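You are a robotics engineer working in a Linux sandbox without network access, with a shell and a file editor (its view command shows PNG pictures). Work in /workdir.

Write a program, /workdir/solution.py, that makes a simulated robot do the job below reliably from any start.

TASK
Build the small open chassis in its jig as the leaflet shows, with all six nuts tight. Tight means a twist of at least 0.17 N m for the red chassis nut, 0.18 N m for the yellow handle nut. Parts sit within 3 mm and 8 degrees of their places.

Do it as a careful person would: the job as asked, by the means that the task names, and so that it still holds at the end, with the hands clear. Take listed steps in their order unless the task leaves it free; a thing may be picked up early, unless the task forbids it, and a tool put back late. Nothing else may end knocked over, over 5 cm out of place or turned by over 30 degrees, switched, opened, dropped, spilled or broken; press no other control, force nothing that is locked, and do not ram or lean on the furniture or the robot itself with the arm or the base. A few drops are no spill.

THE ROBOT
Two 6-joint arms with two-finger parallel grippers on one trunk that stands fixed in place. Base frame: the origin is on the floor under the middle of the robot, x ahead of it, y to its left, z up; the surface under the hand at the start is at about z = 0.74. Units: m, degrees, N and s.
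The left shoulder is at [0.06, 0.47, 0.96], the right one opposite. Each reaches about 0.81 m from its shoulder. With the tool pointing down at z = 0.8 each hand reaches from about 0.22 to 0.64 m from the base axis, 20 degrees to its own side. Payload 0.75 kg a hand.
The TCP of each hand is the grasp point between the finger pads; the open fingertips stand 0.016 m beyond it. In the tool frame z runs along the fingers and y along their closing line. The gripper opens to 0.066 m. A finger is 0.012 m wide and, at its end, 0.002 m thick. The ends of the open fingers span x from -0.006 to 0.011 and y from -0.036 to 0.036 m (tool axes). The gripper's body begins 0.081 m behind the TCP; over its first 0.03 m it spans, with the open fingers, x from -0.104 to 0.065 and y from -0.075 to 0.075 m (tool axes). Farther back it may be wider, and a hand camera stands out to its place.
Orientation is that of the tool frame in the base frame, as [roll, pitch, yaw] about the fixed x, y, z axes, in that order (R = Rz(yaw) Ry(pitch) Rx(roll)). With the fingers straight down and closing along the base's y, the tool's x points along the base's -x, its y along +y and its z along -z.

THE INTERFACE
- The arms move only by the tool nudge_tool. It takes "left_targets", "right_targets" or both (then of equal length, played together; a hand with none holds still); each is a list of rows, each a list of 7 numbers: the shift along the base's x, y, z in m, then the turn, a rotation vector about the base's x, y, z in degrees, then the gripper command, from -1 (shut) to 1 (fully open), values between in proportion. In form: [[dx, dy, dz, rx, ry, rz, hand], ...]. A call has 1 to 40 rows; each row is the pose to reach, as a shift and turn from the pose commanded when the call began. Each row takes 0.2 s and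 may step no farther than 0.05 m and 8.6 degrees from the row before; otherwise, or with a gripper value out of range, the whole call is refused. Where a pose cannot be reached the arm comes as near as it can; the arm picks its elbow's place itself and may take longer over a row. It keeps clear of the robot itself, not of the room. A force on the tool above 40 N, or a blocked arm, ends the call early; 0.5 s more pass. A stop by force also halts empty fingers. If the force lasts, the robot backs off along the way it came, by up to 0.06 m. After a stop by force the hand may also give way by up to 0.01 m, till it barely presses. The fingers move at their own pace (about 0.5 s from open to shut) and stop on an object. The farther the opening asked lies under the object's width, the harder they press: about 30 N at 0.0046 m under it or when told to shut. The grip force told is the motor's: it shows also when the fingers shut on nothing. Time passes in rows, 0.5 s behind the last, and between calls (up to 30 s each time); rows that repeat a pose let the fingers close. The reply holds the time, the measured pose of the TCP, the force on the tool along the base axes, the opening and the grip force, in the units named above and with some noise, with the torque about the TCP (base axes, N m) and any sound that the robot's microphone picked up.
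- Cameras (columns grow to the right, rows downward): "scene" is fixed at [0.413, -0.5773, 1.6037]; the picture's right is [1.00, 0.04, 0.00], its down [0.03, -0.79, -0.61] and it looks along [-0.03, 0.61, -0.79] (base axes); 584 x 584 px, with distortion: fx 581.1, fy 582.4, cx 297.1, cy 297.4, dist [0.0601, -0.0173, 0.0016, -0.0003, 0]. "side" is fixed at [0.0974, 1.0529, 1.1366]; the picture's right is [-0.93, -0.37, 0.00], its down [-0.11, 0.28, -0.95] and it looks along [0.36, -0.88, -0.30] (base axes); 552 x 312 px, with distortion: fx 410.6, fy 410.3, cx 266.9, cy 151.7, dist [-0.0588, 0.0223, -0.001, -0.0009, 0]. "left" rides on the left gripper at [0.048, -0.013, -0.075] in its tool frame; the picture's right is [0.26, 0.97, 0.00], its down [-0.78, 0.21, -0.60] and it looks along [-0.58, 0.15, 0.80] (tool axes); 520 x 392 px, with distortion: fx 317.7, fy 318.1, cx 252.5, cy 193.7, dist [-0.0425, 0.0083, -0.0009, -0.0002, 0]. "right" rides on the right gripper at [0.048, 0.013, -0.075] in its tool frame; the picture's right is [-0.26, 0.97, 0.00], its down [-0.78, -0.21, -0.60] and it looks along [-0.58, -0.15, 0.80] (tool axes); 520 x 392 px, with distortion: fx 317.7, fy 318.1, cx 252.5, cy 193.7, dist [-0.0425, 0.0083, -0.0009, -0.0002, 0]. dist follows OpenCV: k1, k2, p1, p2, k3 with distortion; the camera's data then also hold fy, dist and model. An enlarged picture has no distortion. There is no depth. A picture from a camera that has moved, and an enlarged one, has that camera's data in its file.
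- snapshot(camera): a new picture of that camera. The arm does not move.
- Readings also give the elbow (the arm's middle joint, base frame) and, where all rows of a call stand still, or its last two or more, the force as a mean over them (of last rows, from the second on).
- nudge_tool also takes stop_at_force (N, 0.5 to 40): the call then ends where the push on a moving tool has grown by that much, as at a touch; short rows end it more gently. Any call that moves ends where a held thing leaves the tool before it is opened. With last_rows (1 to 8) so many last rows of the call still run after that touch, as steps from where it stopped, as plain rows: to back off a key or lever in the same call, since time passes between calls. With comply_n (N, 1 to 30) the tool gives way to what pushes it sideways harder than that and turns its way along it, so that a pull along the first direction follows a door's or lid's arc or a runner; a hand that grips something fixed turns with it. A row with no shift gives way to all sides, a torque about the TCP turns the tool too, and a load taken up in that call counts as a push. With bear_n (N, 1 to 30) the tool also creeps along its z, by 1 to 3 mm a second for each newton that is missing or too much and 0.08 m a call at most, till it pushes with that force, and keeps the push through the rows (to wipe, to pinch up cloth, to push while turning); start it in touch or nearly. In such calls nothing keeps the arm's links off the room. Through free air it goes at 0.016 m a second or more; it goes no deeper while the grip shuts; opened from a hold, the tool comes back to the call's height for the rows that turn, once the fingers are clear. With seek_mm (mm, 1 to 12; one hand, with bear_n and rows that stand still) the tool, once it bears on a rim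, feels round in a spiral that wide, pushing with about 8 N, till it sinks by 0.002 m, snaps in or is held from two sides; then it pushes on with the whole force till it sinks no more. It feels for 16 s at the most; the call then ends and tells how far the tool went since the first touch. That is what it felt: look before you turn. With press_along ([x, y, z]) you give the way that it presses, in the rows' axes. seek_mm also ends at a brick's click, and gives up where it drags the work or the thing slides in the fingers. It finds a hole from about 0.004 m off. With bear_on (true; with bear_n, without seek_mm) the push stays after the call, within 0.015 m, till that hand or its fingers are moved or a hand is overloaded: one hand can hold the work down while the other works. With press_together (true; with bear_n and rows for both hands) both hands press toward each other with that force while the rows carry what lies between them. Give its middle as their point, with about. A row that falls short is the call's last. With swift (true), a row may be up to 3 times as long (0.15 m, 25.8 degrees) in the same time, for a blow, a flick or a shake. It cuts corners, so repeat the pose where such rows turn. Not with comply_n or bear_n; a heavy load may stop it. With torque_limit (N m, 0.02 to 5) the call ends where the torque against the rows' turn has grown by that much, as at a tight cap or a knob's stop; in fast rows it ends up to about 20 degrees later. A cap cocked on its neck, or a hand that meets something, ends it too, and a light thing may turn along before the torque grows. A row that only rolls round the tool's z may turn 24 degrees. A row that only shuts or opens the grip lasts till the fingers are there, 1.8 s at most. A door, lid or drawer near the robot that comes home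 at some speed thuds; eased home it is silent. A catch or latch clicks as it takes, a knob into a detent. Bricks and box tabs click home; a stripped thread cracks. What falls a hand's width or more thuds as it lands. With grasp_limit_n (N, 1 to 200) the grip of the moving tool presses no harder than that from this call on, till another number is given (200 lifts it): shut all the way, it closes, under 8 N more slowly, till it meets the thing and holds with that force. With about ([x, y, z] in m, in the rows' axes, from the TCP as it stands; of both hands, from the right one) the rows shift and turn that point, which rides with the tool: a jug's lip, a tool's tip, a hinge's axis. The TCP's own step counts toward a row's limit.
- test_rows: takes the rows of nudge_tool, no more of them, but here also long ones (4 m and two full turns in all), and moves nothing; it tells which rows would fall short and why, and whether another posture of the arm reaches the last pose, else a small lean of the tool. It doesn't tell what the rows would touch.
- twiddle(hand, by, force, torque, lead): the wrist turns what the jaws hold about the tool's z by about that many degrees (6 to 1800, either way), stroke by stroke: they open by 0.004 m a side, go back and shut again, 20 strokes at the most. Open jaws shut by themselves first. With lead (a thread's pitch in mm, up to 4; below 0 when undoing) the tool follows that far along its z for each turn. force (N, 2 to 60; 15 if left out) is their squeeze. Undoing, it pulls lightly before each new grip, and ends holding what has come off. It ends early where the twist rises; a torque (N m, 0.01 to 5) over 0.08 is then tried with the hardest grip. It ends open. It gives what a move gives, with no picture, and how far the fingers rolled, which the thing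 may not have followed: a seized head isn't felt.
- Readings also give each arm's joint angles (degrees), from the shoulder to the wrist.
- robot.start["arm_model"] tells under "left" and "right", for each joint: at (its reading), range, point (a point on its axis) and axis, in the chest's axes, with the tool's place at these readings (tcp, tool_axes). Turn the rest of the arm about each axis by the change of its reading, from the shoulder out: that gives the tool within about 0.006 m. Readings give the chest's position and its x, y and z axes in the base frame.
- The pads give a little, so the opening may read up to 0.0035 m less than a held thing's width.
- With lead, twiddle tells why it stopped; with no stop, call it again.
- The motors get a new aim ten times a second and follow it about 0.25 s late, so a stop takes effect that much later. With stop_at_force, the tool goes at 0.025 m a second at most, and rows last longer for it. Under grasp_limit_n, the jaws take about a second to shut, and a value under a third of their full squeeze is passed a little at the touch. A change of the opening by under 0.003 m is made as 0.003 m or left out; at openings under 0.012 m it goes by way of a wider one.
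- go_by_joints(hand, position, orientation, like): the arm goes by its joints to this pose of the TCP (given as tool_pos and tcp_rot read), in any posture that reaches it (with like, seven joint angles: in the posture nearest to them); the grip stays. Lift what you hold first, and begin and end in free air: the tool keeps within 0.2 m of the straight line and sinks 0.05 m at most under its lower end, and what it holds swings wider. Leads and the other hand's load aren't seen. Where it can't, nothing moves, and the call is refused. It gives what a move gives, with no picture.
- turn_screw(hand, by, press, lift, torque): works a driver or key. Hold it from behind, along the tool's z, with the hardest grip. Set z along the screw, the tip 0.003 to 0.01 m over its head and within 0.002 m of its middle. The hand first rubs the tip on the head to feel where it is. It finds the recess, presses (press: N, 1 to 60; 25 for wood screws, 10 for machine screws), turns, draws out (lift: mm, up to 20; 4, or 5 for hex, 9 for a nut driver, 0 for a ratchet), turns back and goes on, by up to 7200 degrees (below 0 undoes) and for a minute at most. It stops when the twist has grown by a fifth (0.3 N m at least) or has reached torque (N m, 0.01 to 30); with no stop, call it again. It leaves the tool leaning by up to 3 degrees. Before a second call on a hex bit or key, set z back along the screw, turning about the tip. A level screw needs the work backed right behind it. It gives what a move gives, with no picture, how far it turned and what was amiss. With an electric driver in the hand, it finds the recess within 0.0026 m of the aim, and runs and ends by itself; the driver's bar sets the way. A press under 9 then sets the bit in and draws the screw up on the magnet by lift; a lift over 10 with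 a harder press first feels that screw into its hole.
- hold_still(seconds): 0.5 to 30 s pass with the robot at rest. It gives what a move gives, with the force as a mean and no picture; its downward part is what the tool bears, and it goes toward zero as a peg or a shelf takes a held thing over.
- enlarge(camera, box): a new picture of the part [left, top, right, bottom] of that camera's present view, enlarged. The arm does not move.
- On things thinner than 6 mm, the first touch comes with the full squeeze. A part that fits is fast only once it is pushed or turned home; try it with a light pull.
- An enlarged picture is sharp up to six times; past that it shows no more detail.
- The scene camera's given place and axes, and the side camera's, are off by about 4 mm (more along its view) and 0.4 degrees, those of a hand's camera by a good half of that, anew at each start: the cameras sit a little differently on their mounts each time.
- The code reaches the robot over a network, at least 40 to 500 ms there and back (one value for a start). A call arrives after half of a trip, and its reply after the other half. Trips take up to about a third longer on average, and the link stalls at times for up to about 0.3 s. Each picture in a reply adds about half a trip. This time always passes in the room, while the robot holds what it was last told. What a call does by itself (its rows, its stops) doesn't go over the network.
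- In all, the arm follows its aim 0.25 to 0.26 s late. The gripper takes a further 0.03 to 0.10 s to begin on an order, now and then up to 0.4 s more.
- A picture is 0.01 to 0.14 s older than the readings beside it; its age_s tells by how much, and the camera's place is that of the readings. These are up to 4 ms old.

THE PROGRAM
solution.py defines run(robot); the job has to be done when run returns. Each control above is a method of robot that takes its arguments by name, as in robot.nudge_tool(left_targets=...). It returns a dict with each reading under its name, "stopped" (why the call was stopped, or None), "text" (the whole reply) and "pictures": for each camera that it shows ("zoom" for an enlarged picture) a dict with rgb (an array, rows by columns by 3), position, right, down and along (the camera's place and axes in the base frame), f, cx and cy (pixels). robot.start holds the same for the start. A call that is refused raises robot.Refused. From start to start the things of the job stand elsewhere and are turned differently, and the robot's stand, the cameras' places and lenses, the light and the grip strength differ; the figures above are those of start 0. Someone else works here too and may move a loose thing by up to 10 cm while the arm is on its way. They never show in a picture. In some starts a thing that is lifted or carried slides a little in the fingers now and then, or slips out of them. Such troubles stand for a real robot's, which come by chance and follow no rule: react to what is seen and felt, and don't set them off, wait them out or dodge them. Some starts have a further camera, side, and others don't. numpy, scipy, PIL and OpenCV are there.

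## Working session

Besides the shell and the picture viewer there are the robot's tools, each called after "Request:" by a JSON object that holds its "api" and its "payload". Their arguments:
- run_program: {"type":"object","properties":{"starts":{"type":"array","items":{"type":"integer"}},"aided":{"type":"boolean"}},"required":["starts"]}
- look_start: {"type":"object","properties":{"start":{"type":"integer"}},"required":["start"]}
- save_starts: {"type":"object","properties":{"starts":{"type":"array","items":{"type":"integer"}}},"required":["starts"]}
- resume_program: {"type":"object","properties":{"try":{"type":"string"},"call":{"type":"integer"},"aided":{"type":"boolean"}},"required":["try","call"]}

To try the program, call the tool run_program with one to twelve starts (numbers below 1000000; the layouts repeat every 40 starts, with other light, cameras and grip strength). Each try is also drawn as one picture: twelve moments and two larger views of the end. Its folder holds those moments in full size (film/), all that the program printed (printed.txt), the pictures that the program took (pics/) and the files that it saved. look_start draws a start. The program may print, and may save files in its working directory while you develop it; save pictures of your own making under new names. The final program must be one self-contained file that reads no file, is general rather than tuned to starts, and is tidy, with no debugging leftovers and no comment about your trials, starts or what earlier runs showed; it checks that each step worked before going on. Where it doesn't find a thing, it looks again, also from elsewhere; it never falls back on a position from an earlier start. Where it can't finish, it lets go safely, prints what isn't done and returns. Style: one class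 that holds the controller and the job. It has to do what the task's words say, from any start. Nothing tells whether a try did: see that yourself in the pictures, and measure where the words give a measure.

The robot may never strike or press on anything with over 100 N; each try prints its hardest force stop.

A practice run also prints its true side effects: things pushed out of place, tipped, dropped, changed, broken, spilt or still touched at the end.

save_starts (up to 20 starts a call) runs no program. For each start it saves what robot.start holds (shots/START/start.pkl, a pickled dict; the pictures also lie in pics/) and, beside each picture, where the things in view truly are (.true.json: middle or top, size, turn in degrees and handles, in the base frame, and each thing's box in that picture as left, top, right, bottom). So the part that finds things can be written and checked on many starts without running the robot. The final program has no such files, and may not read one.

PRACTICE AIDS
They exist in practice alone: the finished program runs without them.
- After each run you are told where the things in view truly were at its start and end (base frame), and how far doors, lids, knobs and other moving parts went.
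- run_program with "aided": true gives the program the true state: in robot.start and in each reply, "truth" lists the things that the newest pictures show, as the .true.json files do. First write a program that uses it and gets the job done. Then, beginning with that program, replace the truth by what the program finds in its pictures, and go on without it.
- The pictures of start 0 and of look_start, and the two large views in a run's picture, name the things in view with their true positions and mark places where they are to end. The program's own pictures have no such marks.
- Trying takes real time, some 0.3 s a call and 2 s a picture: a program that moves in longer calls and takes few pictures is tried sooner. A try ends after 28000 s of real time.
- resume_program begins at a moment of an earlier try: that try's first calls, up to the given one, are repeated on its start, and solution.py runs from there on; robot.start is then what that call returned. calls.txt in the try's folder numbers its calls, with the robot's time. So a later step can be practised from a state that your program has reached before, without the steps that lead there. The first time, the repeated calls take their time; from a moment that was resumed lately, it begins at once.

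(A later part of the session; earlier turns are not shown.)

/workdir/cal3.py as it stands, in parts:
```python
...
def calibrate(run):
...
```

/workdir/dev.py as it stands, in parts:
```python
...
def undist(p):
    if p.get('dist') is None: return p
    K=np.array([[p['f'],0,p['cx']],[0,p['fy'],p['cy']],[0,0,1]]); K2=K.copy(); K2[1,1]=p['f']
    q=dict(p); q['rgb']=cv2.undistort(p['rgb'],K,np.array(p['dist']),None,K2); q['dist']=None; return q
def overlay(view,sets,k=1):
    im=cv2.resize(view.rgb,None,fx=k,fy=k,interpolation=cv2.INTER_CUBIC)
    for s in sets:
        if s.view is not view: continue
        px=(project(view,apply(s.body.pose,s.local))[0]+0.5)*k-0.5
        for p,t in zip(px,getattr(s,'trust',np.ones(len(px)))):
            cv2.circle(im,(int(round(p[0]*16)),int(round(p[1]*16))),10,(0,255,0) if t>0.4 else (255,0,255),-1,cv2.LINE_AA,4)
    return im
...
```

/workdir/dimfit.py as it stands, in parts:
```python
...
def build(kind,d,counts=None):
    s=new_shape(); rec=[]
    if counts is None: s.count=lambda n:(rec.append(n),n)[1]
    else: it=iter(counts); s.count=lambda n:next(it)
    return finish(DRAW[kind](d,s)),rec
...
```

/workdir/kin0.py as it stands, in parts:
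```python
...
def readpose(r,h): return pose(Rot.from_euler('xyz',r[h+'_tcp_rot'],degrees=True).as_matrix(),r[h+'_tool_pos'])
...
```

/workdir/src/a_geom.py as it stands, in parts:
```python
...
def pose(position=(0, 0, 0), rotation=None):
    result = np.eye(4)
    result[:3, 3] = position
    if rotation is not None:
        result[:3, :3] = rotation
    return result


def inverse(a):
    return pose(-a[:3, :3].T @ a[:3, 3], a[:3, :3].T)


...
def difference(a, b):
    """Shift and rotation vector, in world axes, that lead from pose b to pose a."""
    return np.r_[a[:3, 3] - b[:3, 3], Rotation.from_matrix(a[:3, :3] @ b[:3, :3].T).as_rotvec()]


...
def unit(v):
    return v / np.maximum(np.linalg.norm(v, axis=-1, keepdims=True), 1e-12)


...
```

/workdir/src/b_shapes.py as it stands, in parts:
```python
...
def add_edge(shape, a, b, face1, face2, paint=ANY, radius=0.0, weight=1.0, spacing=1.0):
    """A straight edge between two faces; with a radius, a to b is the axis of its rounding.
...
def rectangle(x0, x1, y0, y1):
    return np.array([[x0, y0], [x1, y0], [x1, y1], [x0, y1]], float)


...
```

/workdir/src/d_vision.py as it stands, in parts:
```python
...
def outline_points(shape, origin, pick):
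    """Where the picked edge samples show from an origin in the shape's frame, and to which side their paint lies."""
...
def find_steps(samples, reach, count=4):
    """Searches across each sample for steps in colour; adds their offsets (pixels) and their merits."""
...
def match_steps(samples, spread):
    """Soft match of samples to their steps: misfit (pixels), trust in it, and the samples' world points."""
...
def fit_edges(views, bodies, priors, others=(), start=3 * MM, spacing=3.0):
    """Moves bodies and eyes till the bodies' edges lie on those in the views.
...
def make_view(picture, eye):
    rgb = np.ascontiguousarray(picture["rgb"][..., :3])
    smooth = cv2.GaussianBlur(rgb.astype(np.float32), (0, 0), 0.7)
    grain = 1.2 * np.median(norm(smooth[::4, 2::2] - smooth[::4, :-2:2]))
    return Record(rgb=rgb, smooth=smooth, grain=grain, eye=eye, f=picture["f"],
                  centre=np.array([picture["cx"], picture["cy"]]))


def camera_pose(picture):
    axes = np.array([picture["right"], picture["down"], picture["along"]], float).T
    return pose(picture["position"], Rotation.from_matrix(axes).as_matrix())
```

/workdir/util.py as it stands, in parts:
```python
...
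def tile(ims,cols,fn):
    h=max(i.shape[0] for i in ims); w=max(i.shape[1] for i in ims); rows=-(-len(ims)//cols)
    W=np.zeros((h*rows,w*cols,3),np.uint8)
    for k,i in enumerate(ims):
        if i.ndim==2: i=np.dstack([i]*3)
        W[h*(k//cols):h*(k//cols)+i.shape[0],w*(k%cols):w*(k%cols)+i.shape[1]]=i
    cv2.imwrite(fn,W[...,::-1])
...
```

View /workdir/pics/m1.png

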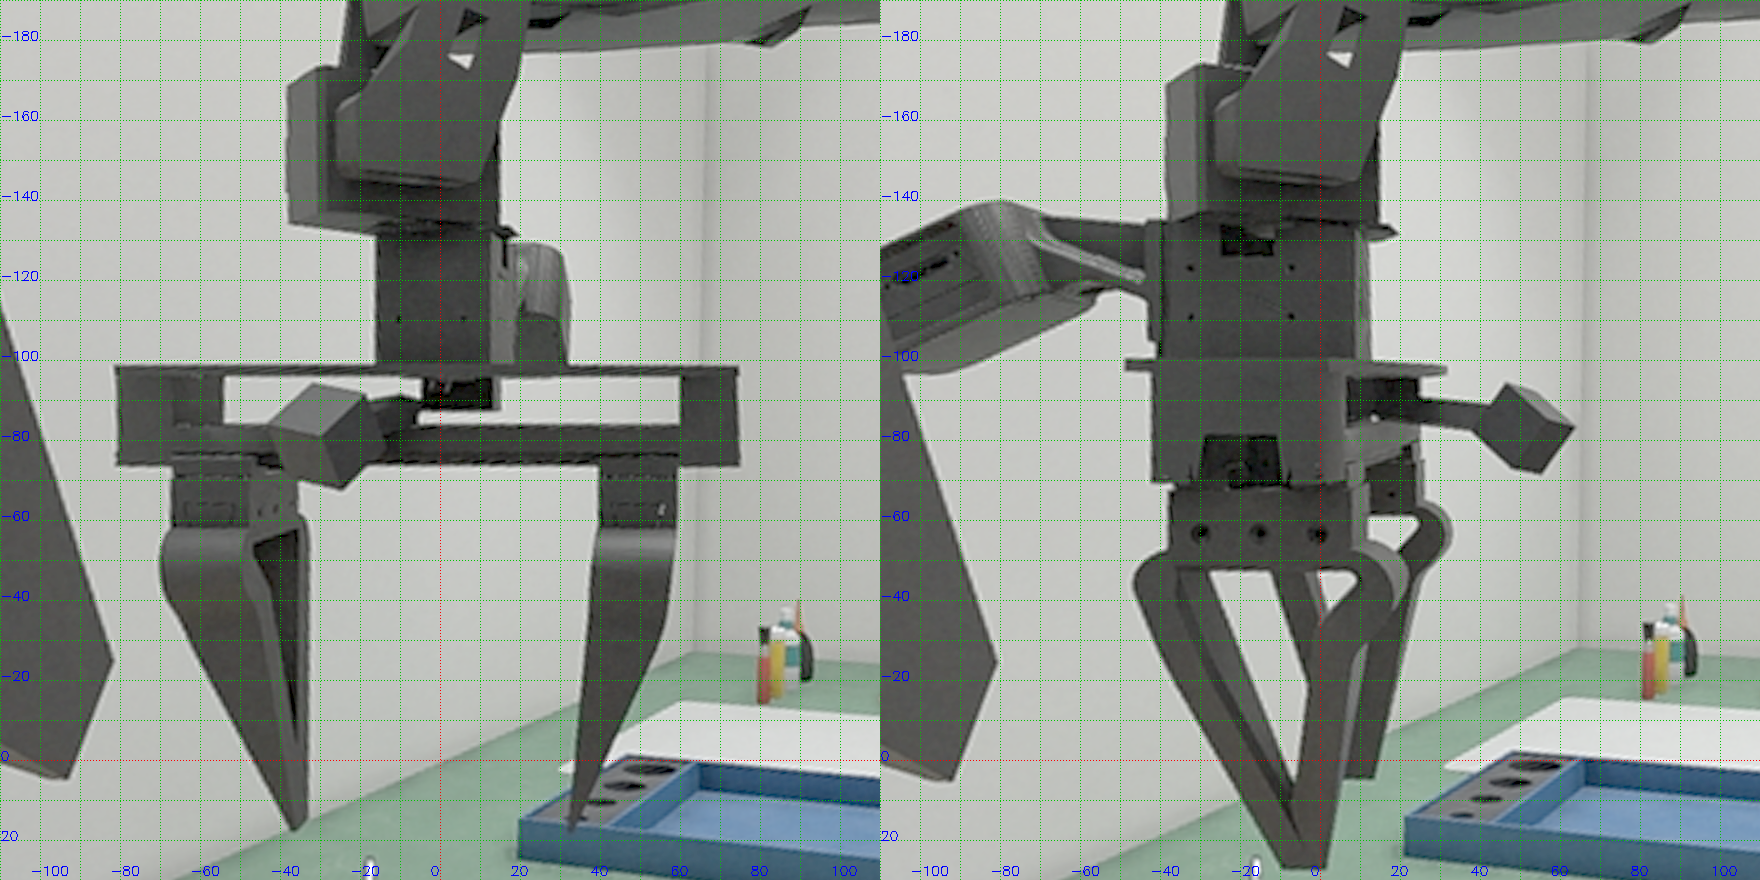

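```bash
cd /workdir; cat > fing.py <<'E'
from dev import *
import dimfit as DF, cal3, kin0
def add_wedge(shape, near, far, paint=BLACK):
    """near/far: (x0,x1,y0,y1,z)"""
    a=np.c_[rectangle(*near[:4]),[near[4]]*4]; b=np.c_[rectangle(*far[:4]),[far[4]]*4]
    mid=(a.mean(0)+b.mean(0))/2
    n=unit(np.cross(np.roll(a,-1,0)-a,b-a)); n*=np.sign(((a-mid)*n).sum(1))[:,None]
    up=EZ*np.sign(near[4]-far[4])
    for i in range(4):
        add_edge(shape,a[i],b[i],n[i-1],n[i],paint,spacing=0.5)
        add_edge(shape,a[i],a[(i+1)%4],n[i],up,paint,spacing=0.25)
    N=np.vstack([n,up,-up]); off=np.r_[(n*a).sum(1),up@a[0],-up@b[0]]
    shape.solids.append((np.c_[N,off*MM][np.arange(SIDES)%6],np.vstack([a,b])*MM))
def draw(gap):
    def f(d,s):
        for k in (-1,1):
            add_wedge(s,(d['xa'],d['xb'],*sorted((k*(gap/2+d['y0']),k*(gap/2+d['y1']))),d['zt']),(d['xc'],d['xd'],*sorted((k*(gap/2+d['yi']),k*(gap/2+d['yo']))),-30))
        return s
    return f
d=dict(xa=-2.2,xb=7.7,y0=0,y1=1.5,zt=16,xc=-25,xd=20,yi=4.5,yo=21)
res=cal3.calibrate('008_start2'); res0=cal3.calibrate('008_start0')
G=[]
for run,rs in (('008_start2',res),('008_start0',res0)):
    L=[l for l in pickle.load(open(f'runs/{run}/log.pkl','rb')) if l['tag'] in('grip','own')]
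    for a,b in list(zip(L[::2],L[1::2])):
        E=rs['right'][0](a['pic'])@rs['right'][1]; T=rs['left'][0](b['pic']); g=b['read']['left_finger_gap']*1e3
        e=inverse(T)@E; G.append(([make_view(a['pic'],Record(pose=e))],Record(pose=np.eye(4)),e,[.001]*3+[.002]*3,g))
    for b in (L[1],L[9],L[11]):
        e=rs['left'][1]; G.append(([make_view(b['pic'],Record(pose=e))],Record(pose=np.eye(4)),e,[.0012]*3+[.003]*3,b['read']['left_finger_gap']*1e3))
n0=len(G)
for s in range(12):
    r=pickle.load(open(f'shots/{s}/start.pkl','rb'))
    for h in HANDS:
        e=inverse(kin0.readpose(r,h))@camera_pose(r['pictures'][h]); G.append(([make_view(undist(r['pictures'][h]),Record(pose=e))],Record(pose=np.eye(4)),e,[.0012]*3+[.003]*3,r[h+'_finger_gap']*1e3))
names=list(d); d0=dict(d)
for it in range(9):
    H=np.eye(len(names))/9; g=np.array([d0[n]-d[n] for n in names])/9; w=max(3*MM*0.65**it,0.2*MM); ims=[];ms=[]; cache={}
    for vs,body,e0,dev,gap in G:
        key=round(gap,1)
        if key not in cache:
            DF.DRAW['f']=draw(gap); sh,cn=DF.build('f',d); cache[key]=sh,[DF.build('f',{**d,n:d[n]+0.01},cn)[0] for n in names]
        sh,shs=cache[key]
        body.shape=sh; eye=vs[0].eye
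        sets=fit_edges(vs,[body],[(eye,e0,dev)],start=w); ms.append(body.match); ims.append(overlay(vs[0],sets))
        A=np.diag(np.r_[np.array(dev)**-2.,np.zeros(len(names))]); b=np.r_[difference(e0,eye.pose)*np.array(dev)**-2.,np.zeros(len(names))]
        for s in sets:
            find_steps(s,max(3,2.5*w*s.scale.mean())); spread=np.maximum(w*s.scale*0.7,0.8); mis,tr,world=match_steps(s,spread)
            tilt=(s.normal*(s.pixels-s.view.centre)).sum(1)/s.view.f; push=(np.c_[s.normal,-tilt]*s.scale[:,None])@eye.pose[:3,:3].T
            o=eye.pose[:3,3]; l0=outline_points(sh,o,s.pick)[0]
            Jd=np.array([((outline_points(x,o,s.pick)[0]-l0)/0.01*push).sum(1) for x in shs]).T
            J=np.c_[-push,-np.cross(world-eye.pose[:3,3],push),Jd]; W=s.weight*tr/(spread**2)
            A+=J.T@(J*W[:,None]); b+=J.T@(W*mis)
        K=np.linalg.solve(A[:6,:6],A[:6,6:]); H+=A[6:,6:]-A[6:,:6]@K; g+=b[6:]-K.T@b[:6]
    st=np.linalg.solve(H,g)
    for n,x in zip(names,st): d[n]+=x
print(np.array(ms),{k:round(float(v),2) for k,v in d.items()})
E=np.array([difference(g[0][0].eye.pose,g[2])*([1e3]*3+[1/DEG]*3) for g in G]); print(E[6:9],E[15:18],E[n0:].mean(0),E[n0:].std(0),sep='\n')
tile([ims[i] for i in (0,1,2,5,6,7,n0+2,n0+3)],4,'pics/m1.png')
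E
python3 fing.py
```

```text
left [ 47.97 -11.35 -75.13] [ 0.63 -0.01 -0.82  0.11  0.21 -0.01]
right [ 48.04  11.82 -75.13] [-0.14 -0.13 -3.04 -0.23  0.23 -0.01]
left [ 47.88 -11.46 -75.15] [ 1.23 -2.45 -1.66 -0.13  0.08  0.  ]
right [ 47.92  11.78 -74.97] [ 0.92  2.86 -1.11 -0.    0.01 -0.  ]
[0.78 0.72 0.73 0.78 0.73 0.76 0.67 0.75 0.7  0.78 0.72 0.75 0.77 0.75 0.76 0.73 0.71 0.72 0.74 0.76 0.61 0.75 0.74 0.74 0.75 0.75 0.67 0.75 0.68 0.69 0.64 0.67 0.74 0.75 0.69 0.71 0.7  0.76 0.73
 0.75 0.7  0.69] {'xa': -1.99, 'xb': 8.01, 'y0': 0.08, 'y1': 1.71, 'zt': 16.05, 'xc': -18.63, 'xd': 17.08, 'yi': 4.67, 'yo': 22.14}
[[-0.06 -0.08  0.87 -0.12 -0.09  0.09]
 [ 0.3  -0.19 -0.23 -0.08 -0.02 -0.02]
 [ 0.58 -0.3  -0.77 -0.1  -0.07 -0.05]]
[[-0.05  0.24 -0.34 -0.03 -0.01 -0.27]
 [ 0.39  0.18 -1.34 -0.01 -0.01 -0.23]
 [ 0.26  0.4  -1.06  0.05  0.02 -0.16]]
[-0.17  0.46 -0.11 -0.04  0.02  0.03]
[1.81 1.55 1.86 0.13 0.1  0.15]
```

View /workdir/pics/m1.png

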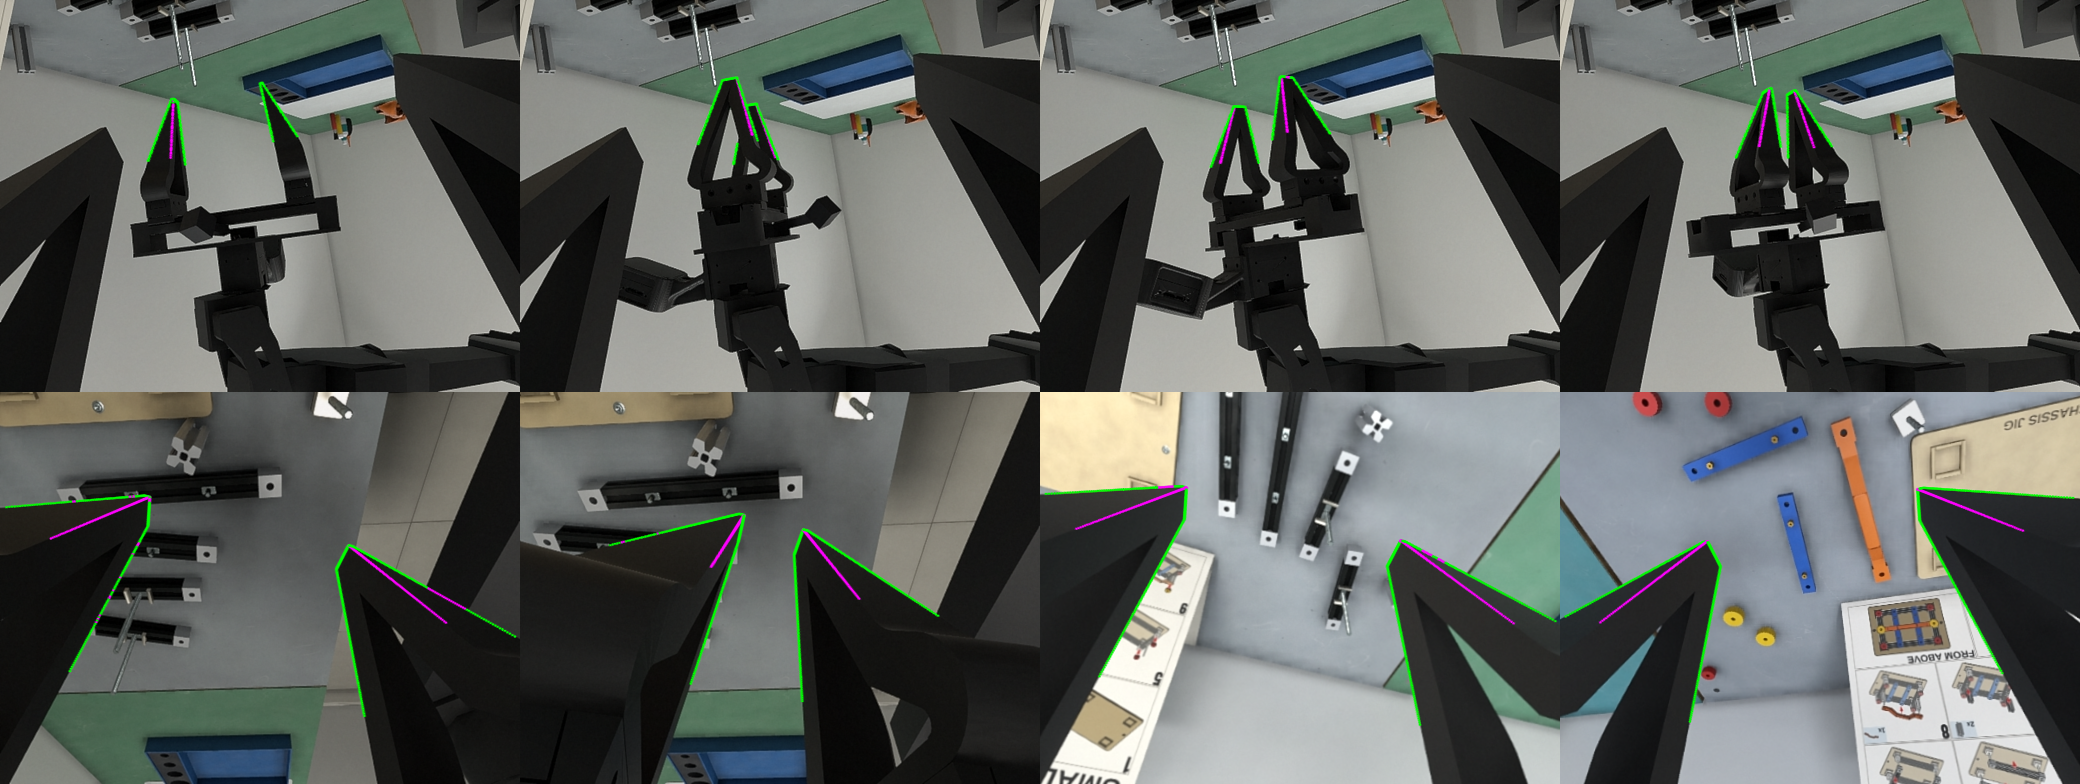

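```bash
cd /workdir && ls -la . src runs && wc -l src/* *.py && cat src/a_geom.py src/b_shapes.py
```

```text
.:
total 137184
drwxr-xr-x  8 agent agent     4096 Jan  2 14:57 .
drwxr-xr-x 22 root  root      4096 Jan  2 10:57 ..
drwxr-xr-x  2 agent agent     4096 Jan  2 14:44 __pycache__
-rw-r--r--  1 agent agent      768 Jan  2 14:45 a1.py
-rw-r--r--  1 agent agent     1525 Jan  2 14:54 cal1.py
-rw-r--r--  1 agent agent     2399 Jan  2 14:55 cal2.py
-rw-r--r--  1 agent agent     2067 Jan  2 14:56 cal3.py
-rw-r--r--  1 agent agent 59173370 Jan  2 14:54 cal_008_start0.pkl
-rw-r--r--  1 agent agent 59173292 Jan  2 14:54 cal_008_start2.pkl
-rw-r--r--  1 agent agent     1898 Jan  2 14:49 dev.py
-rw-r--r--  1 agent agent     3250 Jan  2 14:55 dimfit.py
-rw-r--r--  1 agent agent     1158 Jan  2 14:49 dims.py
-rw-r--r--  1 agent agent 22038624 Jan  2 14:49 dimviews.pkl
-rw-r--r--  1 agent agent     3689 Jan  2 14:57 fing.py
-rw-r--r--  1 agent agent     4083 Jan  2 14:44 kin0.py
-rw-r--r--  1 agent agent      377 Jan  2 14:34 o1.py
drwxr-xr-x  2 agent agent     4096 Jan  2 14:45 pics
-rw-r--r--  1 agent agent      897 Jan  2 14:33 rect.py
drwxr-xr-x 13 agent agent     4096 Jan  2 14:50 runs
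drwxr-xr-x 22 agent agent     4096 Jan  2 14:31 shots
-rw-r--r--  1 agent agent     1708 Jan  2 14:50 solution.py
drwxr-xr-x  2 agent agent     4096 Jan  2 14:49 src
drwxr-xr-x  3 agent agent     4096 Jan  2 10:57 start0
-rw-r--r--  1 agent agent     2307 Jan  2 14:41 util.py

runs:
total 52
drwxr-xr-x 13 agent agent 4096 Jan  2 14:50 .
drwxr-xr-x  8 agent agent 4096 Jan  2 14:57 ..
drwxr-xr-x  4 agent agent 4096 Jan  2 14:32 002_start0
drwxr-xr-x  4 agent agent 4096 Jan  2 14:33 003_start2
drwxr-xr-x  4 agent agent 4096 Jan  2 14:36 004_start0
drwxr-xr-x  4 agent agent 4096 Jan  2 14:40 005_start0
drwxr-xr-x  4 agent agent 4096 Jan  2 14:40 005_start1
drwxr-xr-x  4 agent agent 4096 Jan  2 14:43 006_start0
drwxr-xr-x  4 agent agent 4096 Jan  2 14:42 006_start1
drwxr-xr-x  4 agent agent 4096 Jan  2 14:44 007_start0
drwxr-xr-x  4 agent agent 4096 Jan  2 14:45 007_start1
drwxr-xr-x  4 agent agent 4096 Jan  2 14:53 008_start0
drwxr-xr-x  4 agent agent 4096 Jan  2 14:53 008_start2

src:
total 36
drwxr-xr-x 2 agent agent  4096 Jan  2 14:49 .
drwxr-xr-x 8 agent agent  4096 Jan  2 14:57 ..
-rw-r--r-- 1 agent agent  1948 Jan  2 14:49 a_geom.py
-rw-r--r-- 1 agent agent  5827 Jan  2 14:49 b_shapes.py
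-rw-r--r-- 1 agent agent  4062 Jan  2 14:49 c_parts.py
-rw-r--r-- 1 agent agent 11087 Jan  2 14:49 d_vision.py
   85 src/a_geom.py
  110 src/b_shapes.py
   72 src/c_parts.py
  207 src/d_vision.py
   10 a1.py
   24 cal1.py
   36 cal2.py
   35 cal3.py
   30 dev.py
   49 dimfit.py
   18 dims.py
   58 fing.py
   67 kin0.py
   10 o1.py
   18 rect.py
   32 solution.py
   37 util.py
  898 total
"""Builds the small open chassis in its jig with two soft arms that are guided by their cameras."""
import itertools
from types import SimpleNamespace as Record

import cv2
import numpy as np
from scipy.spatial.transform import Rotation

MM = 1e-3
DEG = np.pi / 180
EX, EY, EZ = np.eye(3)
HANDS = ("left", "right")


# ---------------------------------------------------------------- poses

def rot_x(a):
    c, s = np.cos(a), np.sin(a)
    return np.array([[1, 0, 0], [0, c, -s], [0, s, c]])


def rot_y(a):
    c, s = np.cos(a), np.sin(a)
    return np.array([[c, 0, s], [0, 1, 0], [-s, 0, c]])


def rot_z(a):
    c, s = np.cos(a), np.sin(a)
    return np.array([[c, -s, 0], [s, c, 0], [0, 0, 1]])


def pose(position=(0, 0, 0), rotation=None):
    result = np.eye(4)
    result[:3, 3] = position
    if rotation is not None:
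        result[:3, :3] = rotation
    return result


def inverse(a):
    return pose(-a[:3, :3].T @ a[:3, 3], a[:3, :3].T)


def apply(a, points):
    return np.asarray(points) @ a[:3, :3].T + a[:3, 3]


def difference(a, b):
    """Shift and rotation vector, in world axes, that lead from pose b to pose a."""
    return np.r_[a[:3, 3] - b[:3, 3], Rotation.from_matrix(a[:3, :3] @ b[:3, :3].T).as_rotvec()]


def moved(a, step):
    """Pose a after a shift and a turn about its own origin, both in world axes."""
    return pose(a[:3, 3] + step[:3], cv2.Rodrigues(np.asarray(step[3:], float))[0] @ a[:3, :3])


def raised(a, height):
    return pose(a[:3, 3] + EZ * height, a[:3, :3])


def between(a, b, share):
    return moved(a, difference(b, a) * share)


def yaw_of(a):
    return np.arctan2(a[1, 0], a[0, 0])


def tilt_of(a):
    return np.arccos(np.clip(a[2, 2], -1, 1))


def wrap(angle, period=2 * np.pi):
    return (angle + period / 2) % period - period / 2


def unit(v):
    return v / np.maximum(np.linalg.norm(v, axis=-1, keepdims=True), 1e-12)


def norm(v):
    return np.linalg.norm(v, axis=-1)


# ---------------------------------------------------------------- shapes (drawn in mm)
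# A shape has edge samples, which are looked for in pictures, and convex solids, which hide and collide.

ANY, BLACK, RED, YELLOW, BLUE, ORANGE, WOOD, DARKER = range(8)
SIDES = 10


def new_shape():
    return Record(edges=[], solids=[], boxes=[])


def add_edge(shape, a, b, face1, face2, paint=ANY, radius=0.0, weight=1.0, spacing=1.0):
    """A straight edge between two faces; with a radius, a to b is the axis of its rounding.
    With one normal for both faces it is a mark on a face, darker on the left of a to b."""
    a, b = np.asarray(a, float), np.asarray(b, float)
    count = shape.count(max(1, int(round(norm(b - a) / spacing)))) if hasattr(shape, "count") else max(1, int(round(norm(b - a) / spacing)))
    for share in (np.arange(count) + 0.5) / count:
        shape.edges.append(np.r_[a + share * (b - a), unit(b - a), face1, face2, radius, 0, paint, weight])


def add_solid(shape, outline, low, high, frame=np.eye(4)):
    """A convex prism over a counter-clockwise outline."""
    outline = np.asarray(outline, float)
    run = unit(np.roll(outline, -1, 0) - outline)
    normals = np.vstack([np.c_[run[:, 1], -run[:, 0], np.zeros(len(run))], EZ, -EZ])
    offsets = np.r_[(normals[:-2, :2] * outline).sum(1), high, -low]
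    normals = normals @ frame[:3, :3].T
    planes = np.c_[normals, (offsets + normals @ frame[:3, 3]) * MM]
    corners = apply(frame, [[*p, z] for p in outline for z in (low, high)]) * MM
    shape.solids.append((planes[np.arange(SIDES) % len(planes)], corners))


def rectangle(x0, x1, y0, y1):
    return np.array([[x0, y0], [x1, y0], [x1, y1], [x0, y1]], float)


def ring(x, y, radius, count, phase=0.0):
    angles = np.arange(count) * 2 * np.pi / count + phase
    return np.c_[x + radius * np.cos(angles), y + radius * np.sin(angles)]


def add_prism(shape, outline, low, high, paint=ANY, frame=np.eye(4), solid=True, skip=(), rim=(1, 1), uprights=1.0):
    """The edges of a sharp prism; rim weighs its lower and upper outline, skip names sides without edges."""
    outline, turn = np.asarray(outline, float), frame[:3, :3]
    run = unit(np.roll(outline, -1, 0) - outline)
    normals = np.c_[run[:, 1], -run[:, 0], np.zeros(len(run))] @ turn.T
    for i, (p, q) in enumerate(zip(outline, np.roll(outline, -1, 0))):
        for z, up, weight in ((low, -1, rim[0]), (high, 1, rim[1])):
            if weight and i not in skip:
                add_edge(shape, *apply(frame, [[*p, z], [*q, z]]), normals[i], up * turn[:, 2], paint, weight=weight)
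        if uprights and i not in skip and (i - 1) % len(outline) not in skip:
            add_edge(shape, *apply(frame, [[*p, low], [*p, high]]), normals[i - 1], normals[i], paint, weight=uprights)
    if solid:
        add_solid(shape, outline, low, high, frame)


def add_mark(shape, outline, z, up=1, weight=1.0, paint=DARKER):
    """The rim of a dark hole in a level face."""
    outline = outline[::up]
    for p, q in zip(outline, np.roll(outline, -1, 0)):
        add_edge(shape, [*p, z], [*q, z], EZ * up, EZ * up, paint, weight=weight)


def add_hole(shape, x, radius, low, high):
    for z, up in ((low, -1), (high, 1)):
        add_mark(shape, ring(x, 0, radius * 1.0086, 24), z, up, weight=1.5)


def add_flanks(shape, x, radius, low, high, paint=ANY, weight=1.0):
    """The two outlines of an upright cylinder."""
    count = shape.count(int(high - low)) if hasattr(shape, "count") else int(high - low)
    for z in np.linspace(low + 0.5, high - 0.5, count):
        for side in (-1, 1):
            shape.edges.append(np.r_[x, 0, z, EZ, EX, EX, radius, side, paint, weight])
    add_solid(shape, ring(x, 0, radius, 8), low, high)


def add_stud(shape, x, radius, low, high, chamfer):
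    add_flanks(shape, x, radius, low, high - chamfer)
    add_prism(shape, ring(x, 0, radius - chamfer, 12), high - chamfer, high, rim=(0, 1), uprights=0, solid=False)


def add_rounded_block(shape, half_x, half_y, low, high, corner, bevel, paint, crease=0.3, foot=0.3):
    """A block with rounded upright corners and a rounded upper edge."""
    arcs = []
    for k, (sx, sy) in enumerate(((1, 1), (-1, 1), (-1, -1), (1, -1))):
        centre = np.array([sx * (half_x - corner), sy * (half_y - corner), 0])
        arcs += [(centre, rot_z((k + t) * 90 * DEG)[:, 0]) for t in np.linspace(0, 1, 4)]
        add_edge(shape, centre + EZ * low, centre + EZ * (high - bevel), arcs[-4][1], arcs[-1][1], paint, corner, 0.7)
    for (c1, n1), (c2, n2) in zip(arcs, arcs[1:] + arcs[:1]):
        inner, top = corner - bevel, EZ * (high - bevel)
        add_edge(shape, c1 + n1 * inner + top, c2 + n2 * inner + top, unit(n1 + n2), EZ, paint, bevel)
        add_edge(shape, c1 + n1 * corner + EZ * low, c2 + n2 * corner + EZ * low, unit(n1 + n2), -EZ, paint, weight=foot)
    cut = 0.6 * corner
    outline = [[half_x, half_y - cut], [half_x - cut, half_y], [cut - half_x, half_y], [-half_x, half_y - cut]]
    add_solid(shape, np.vstack([outline, np.negative(outline)]), low, high - 0.3 * bevel)


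def finish(shape, **facts):
    """Packs a drawn shape into arrays in metres."""
    rows = np.array(shape.edges).reshape(-1, 16)
    corners = np.vstack([c for _, c in shape.solids])
    middles = np.array([c.mean(0) for _, c in shape.solids])
    return Record(point=rows[:, :3] * MM, tangent=rows[:, 3:6], face1=rows[:, 6:9], face2=rows[:, 9:12],
                  radius=rows[:, 12] * MM, side=rows[:, 13], paint=rows[:, 14].astype(int), weight=rows[:, 15],
                  planes=np.array([p for p, _ in shape.solids]), hulls=[c for _, c in shape.solids], middles=middles,
                  reaches=np.array([norm(c - m).max() for (_, c), m in zip(shape.solids, middles)]),
                  low=corners.min(0), high=corners.max(0), **facts)
```

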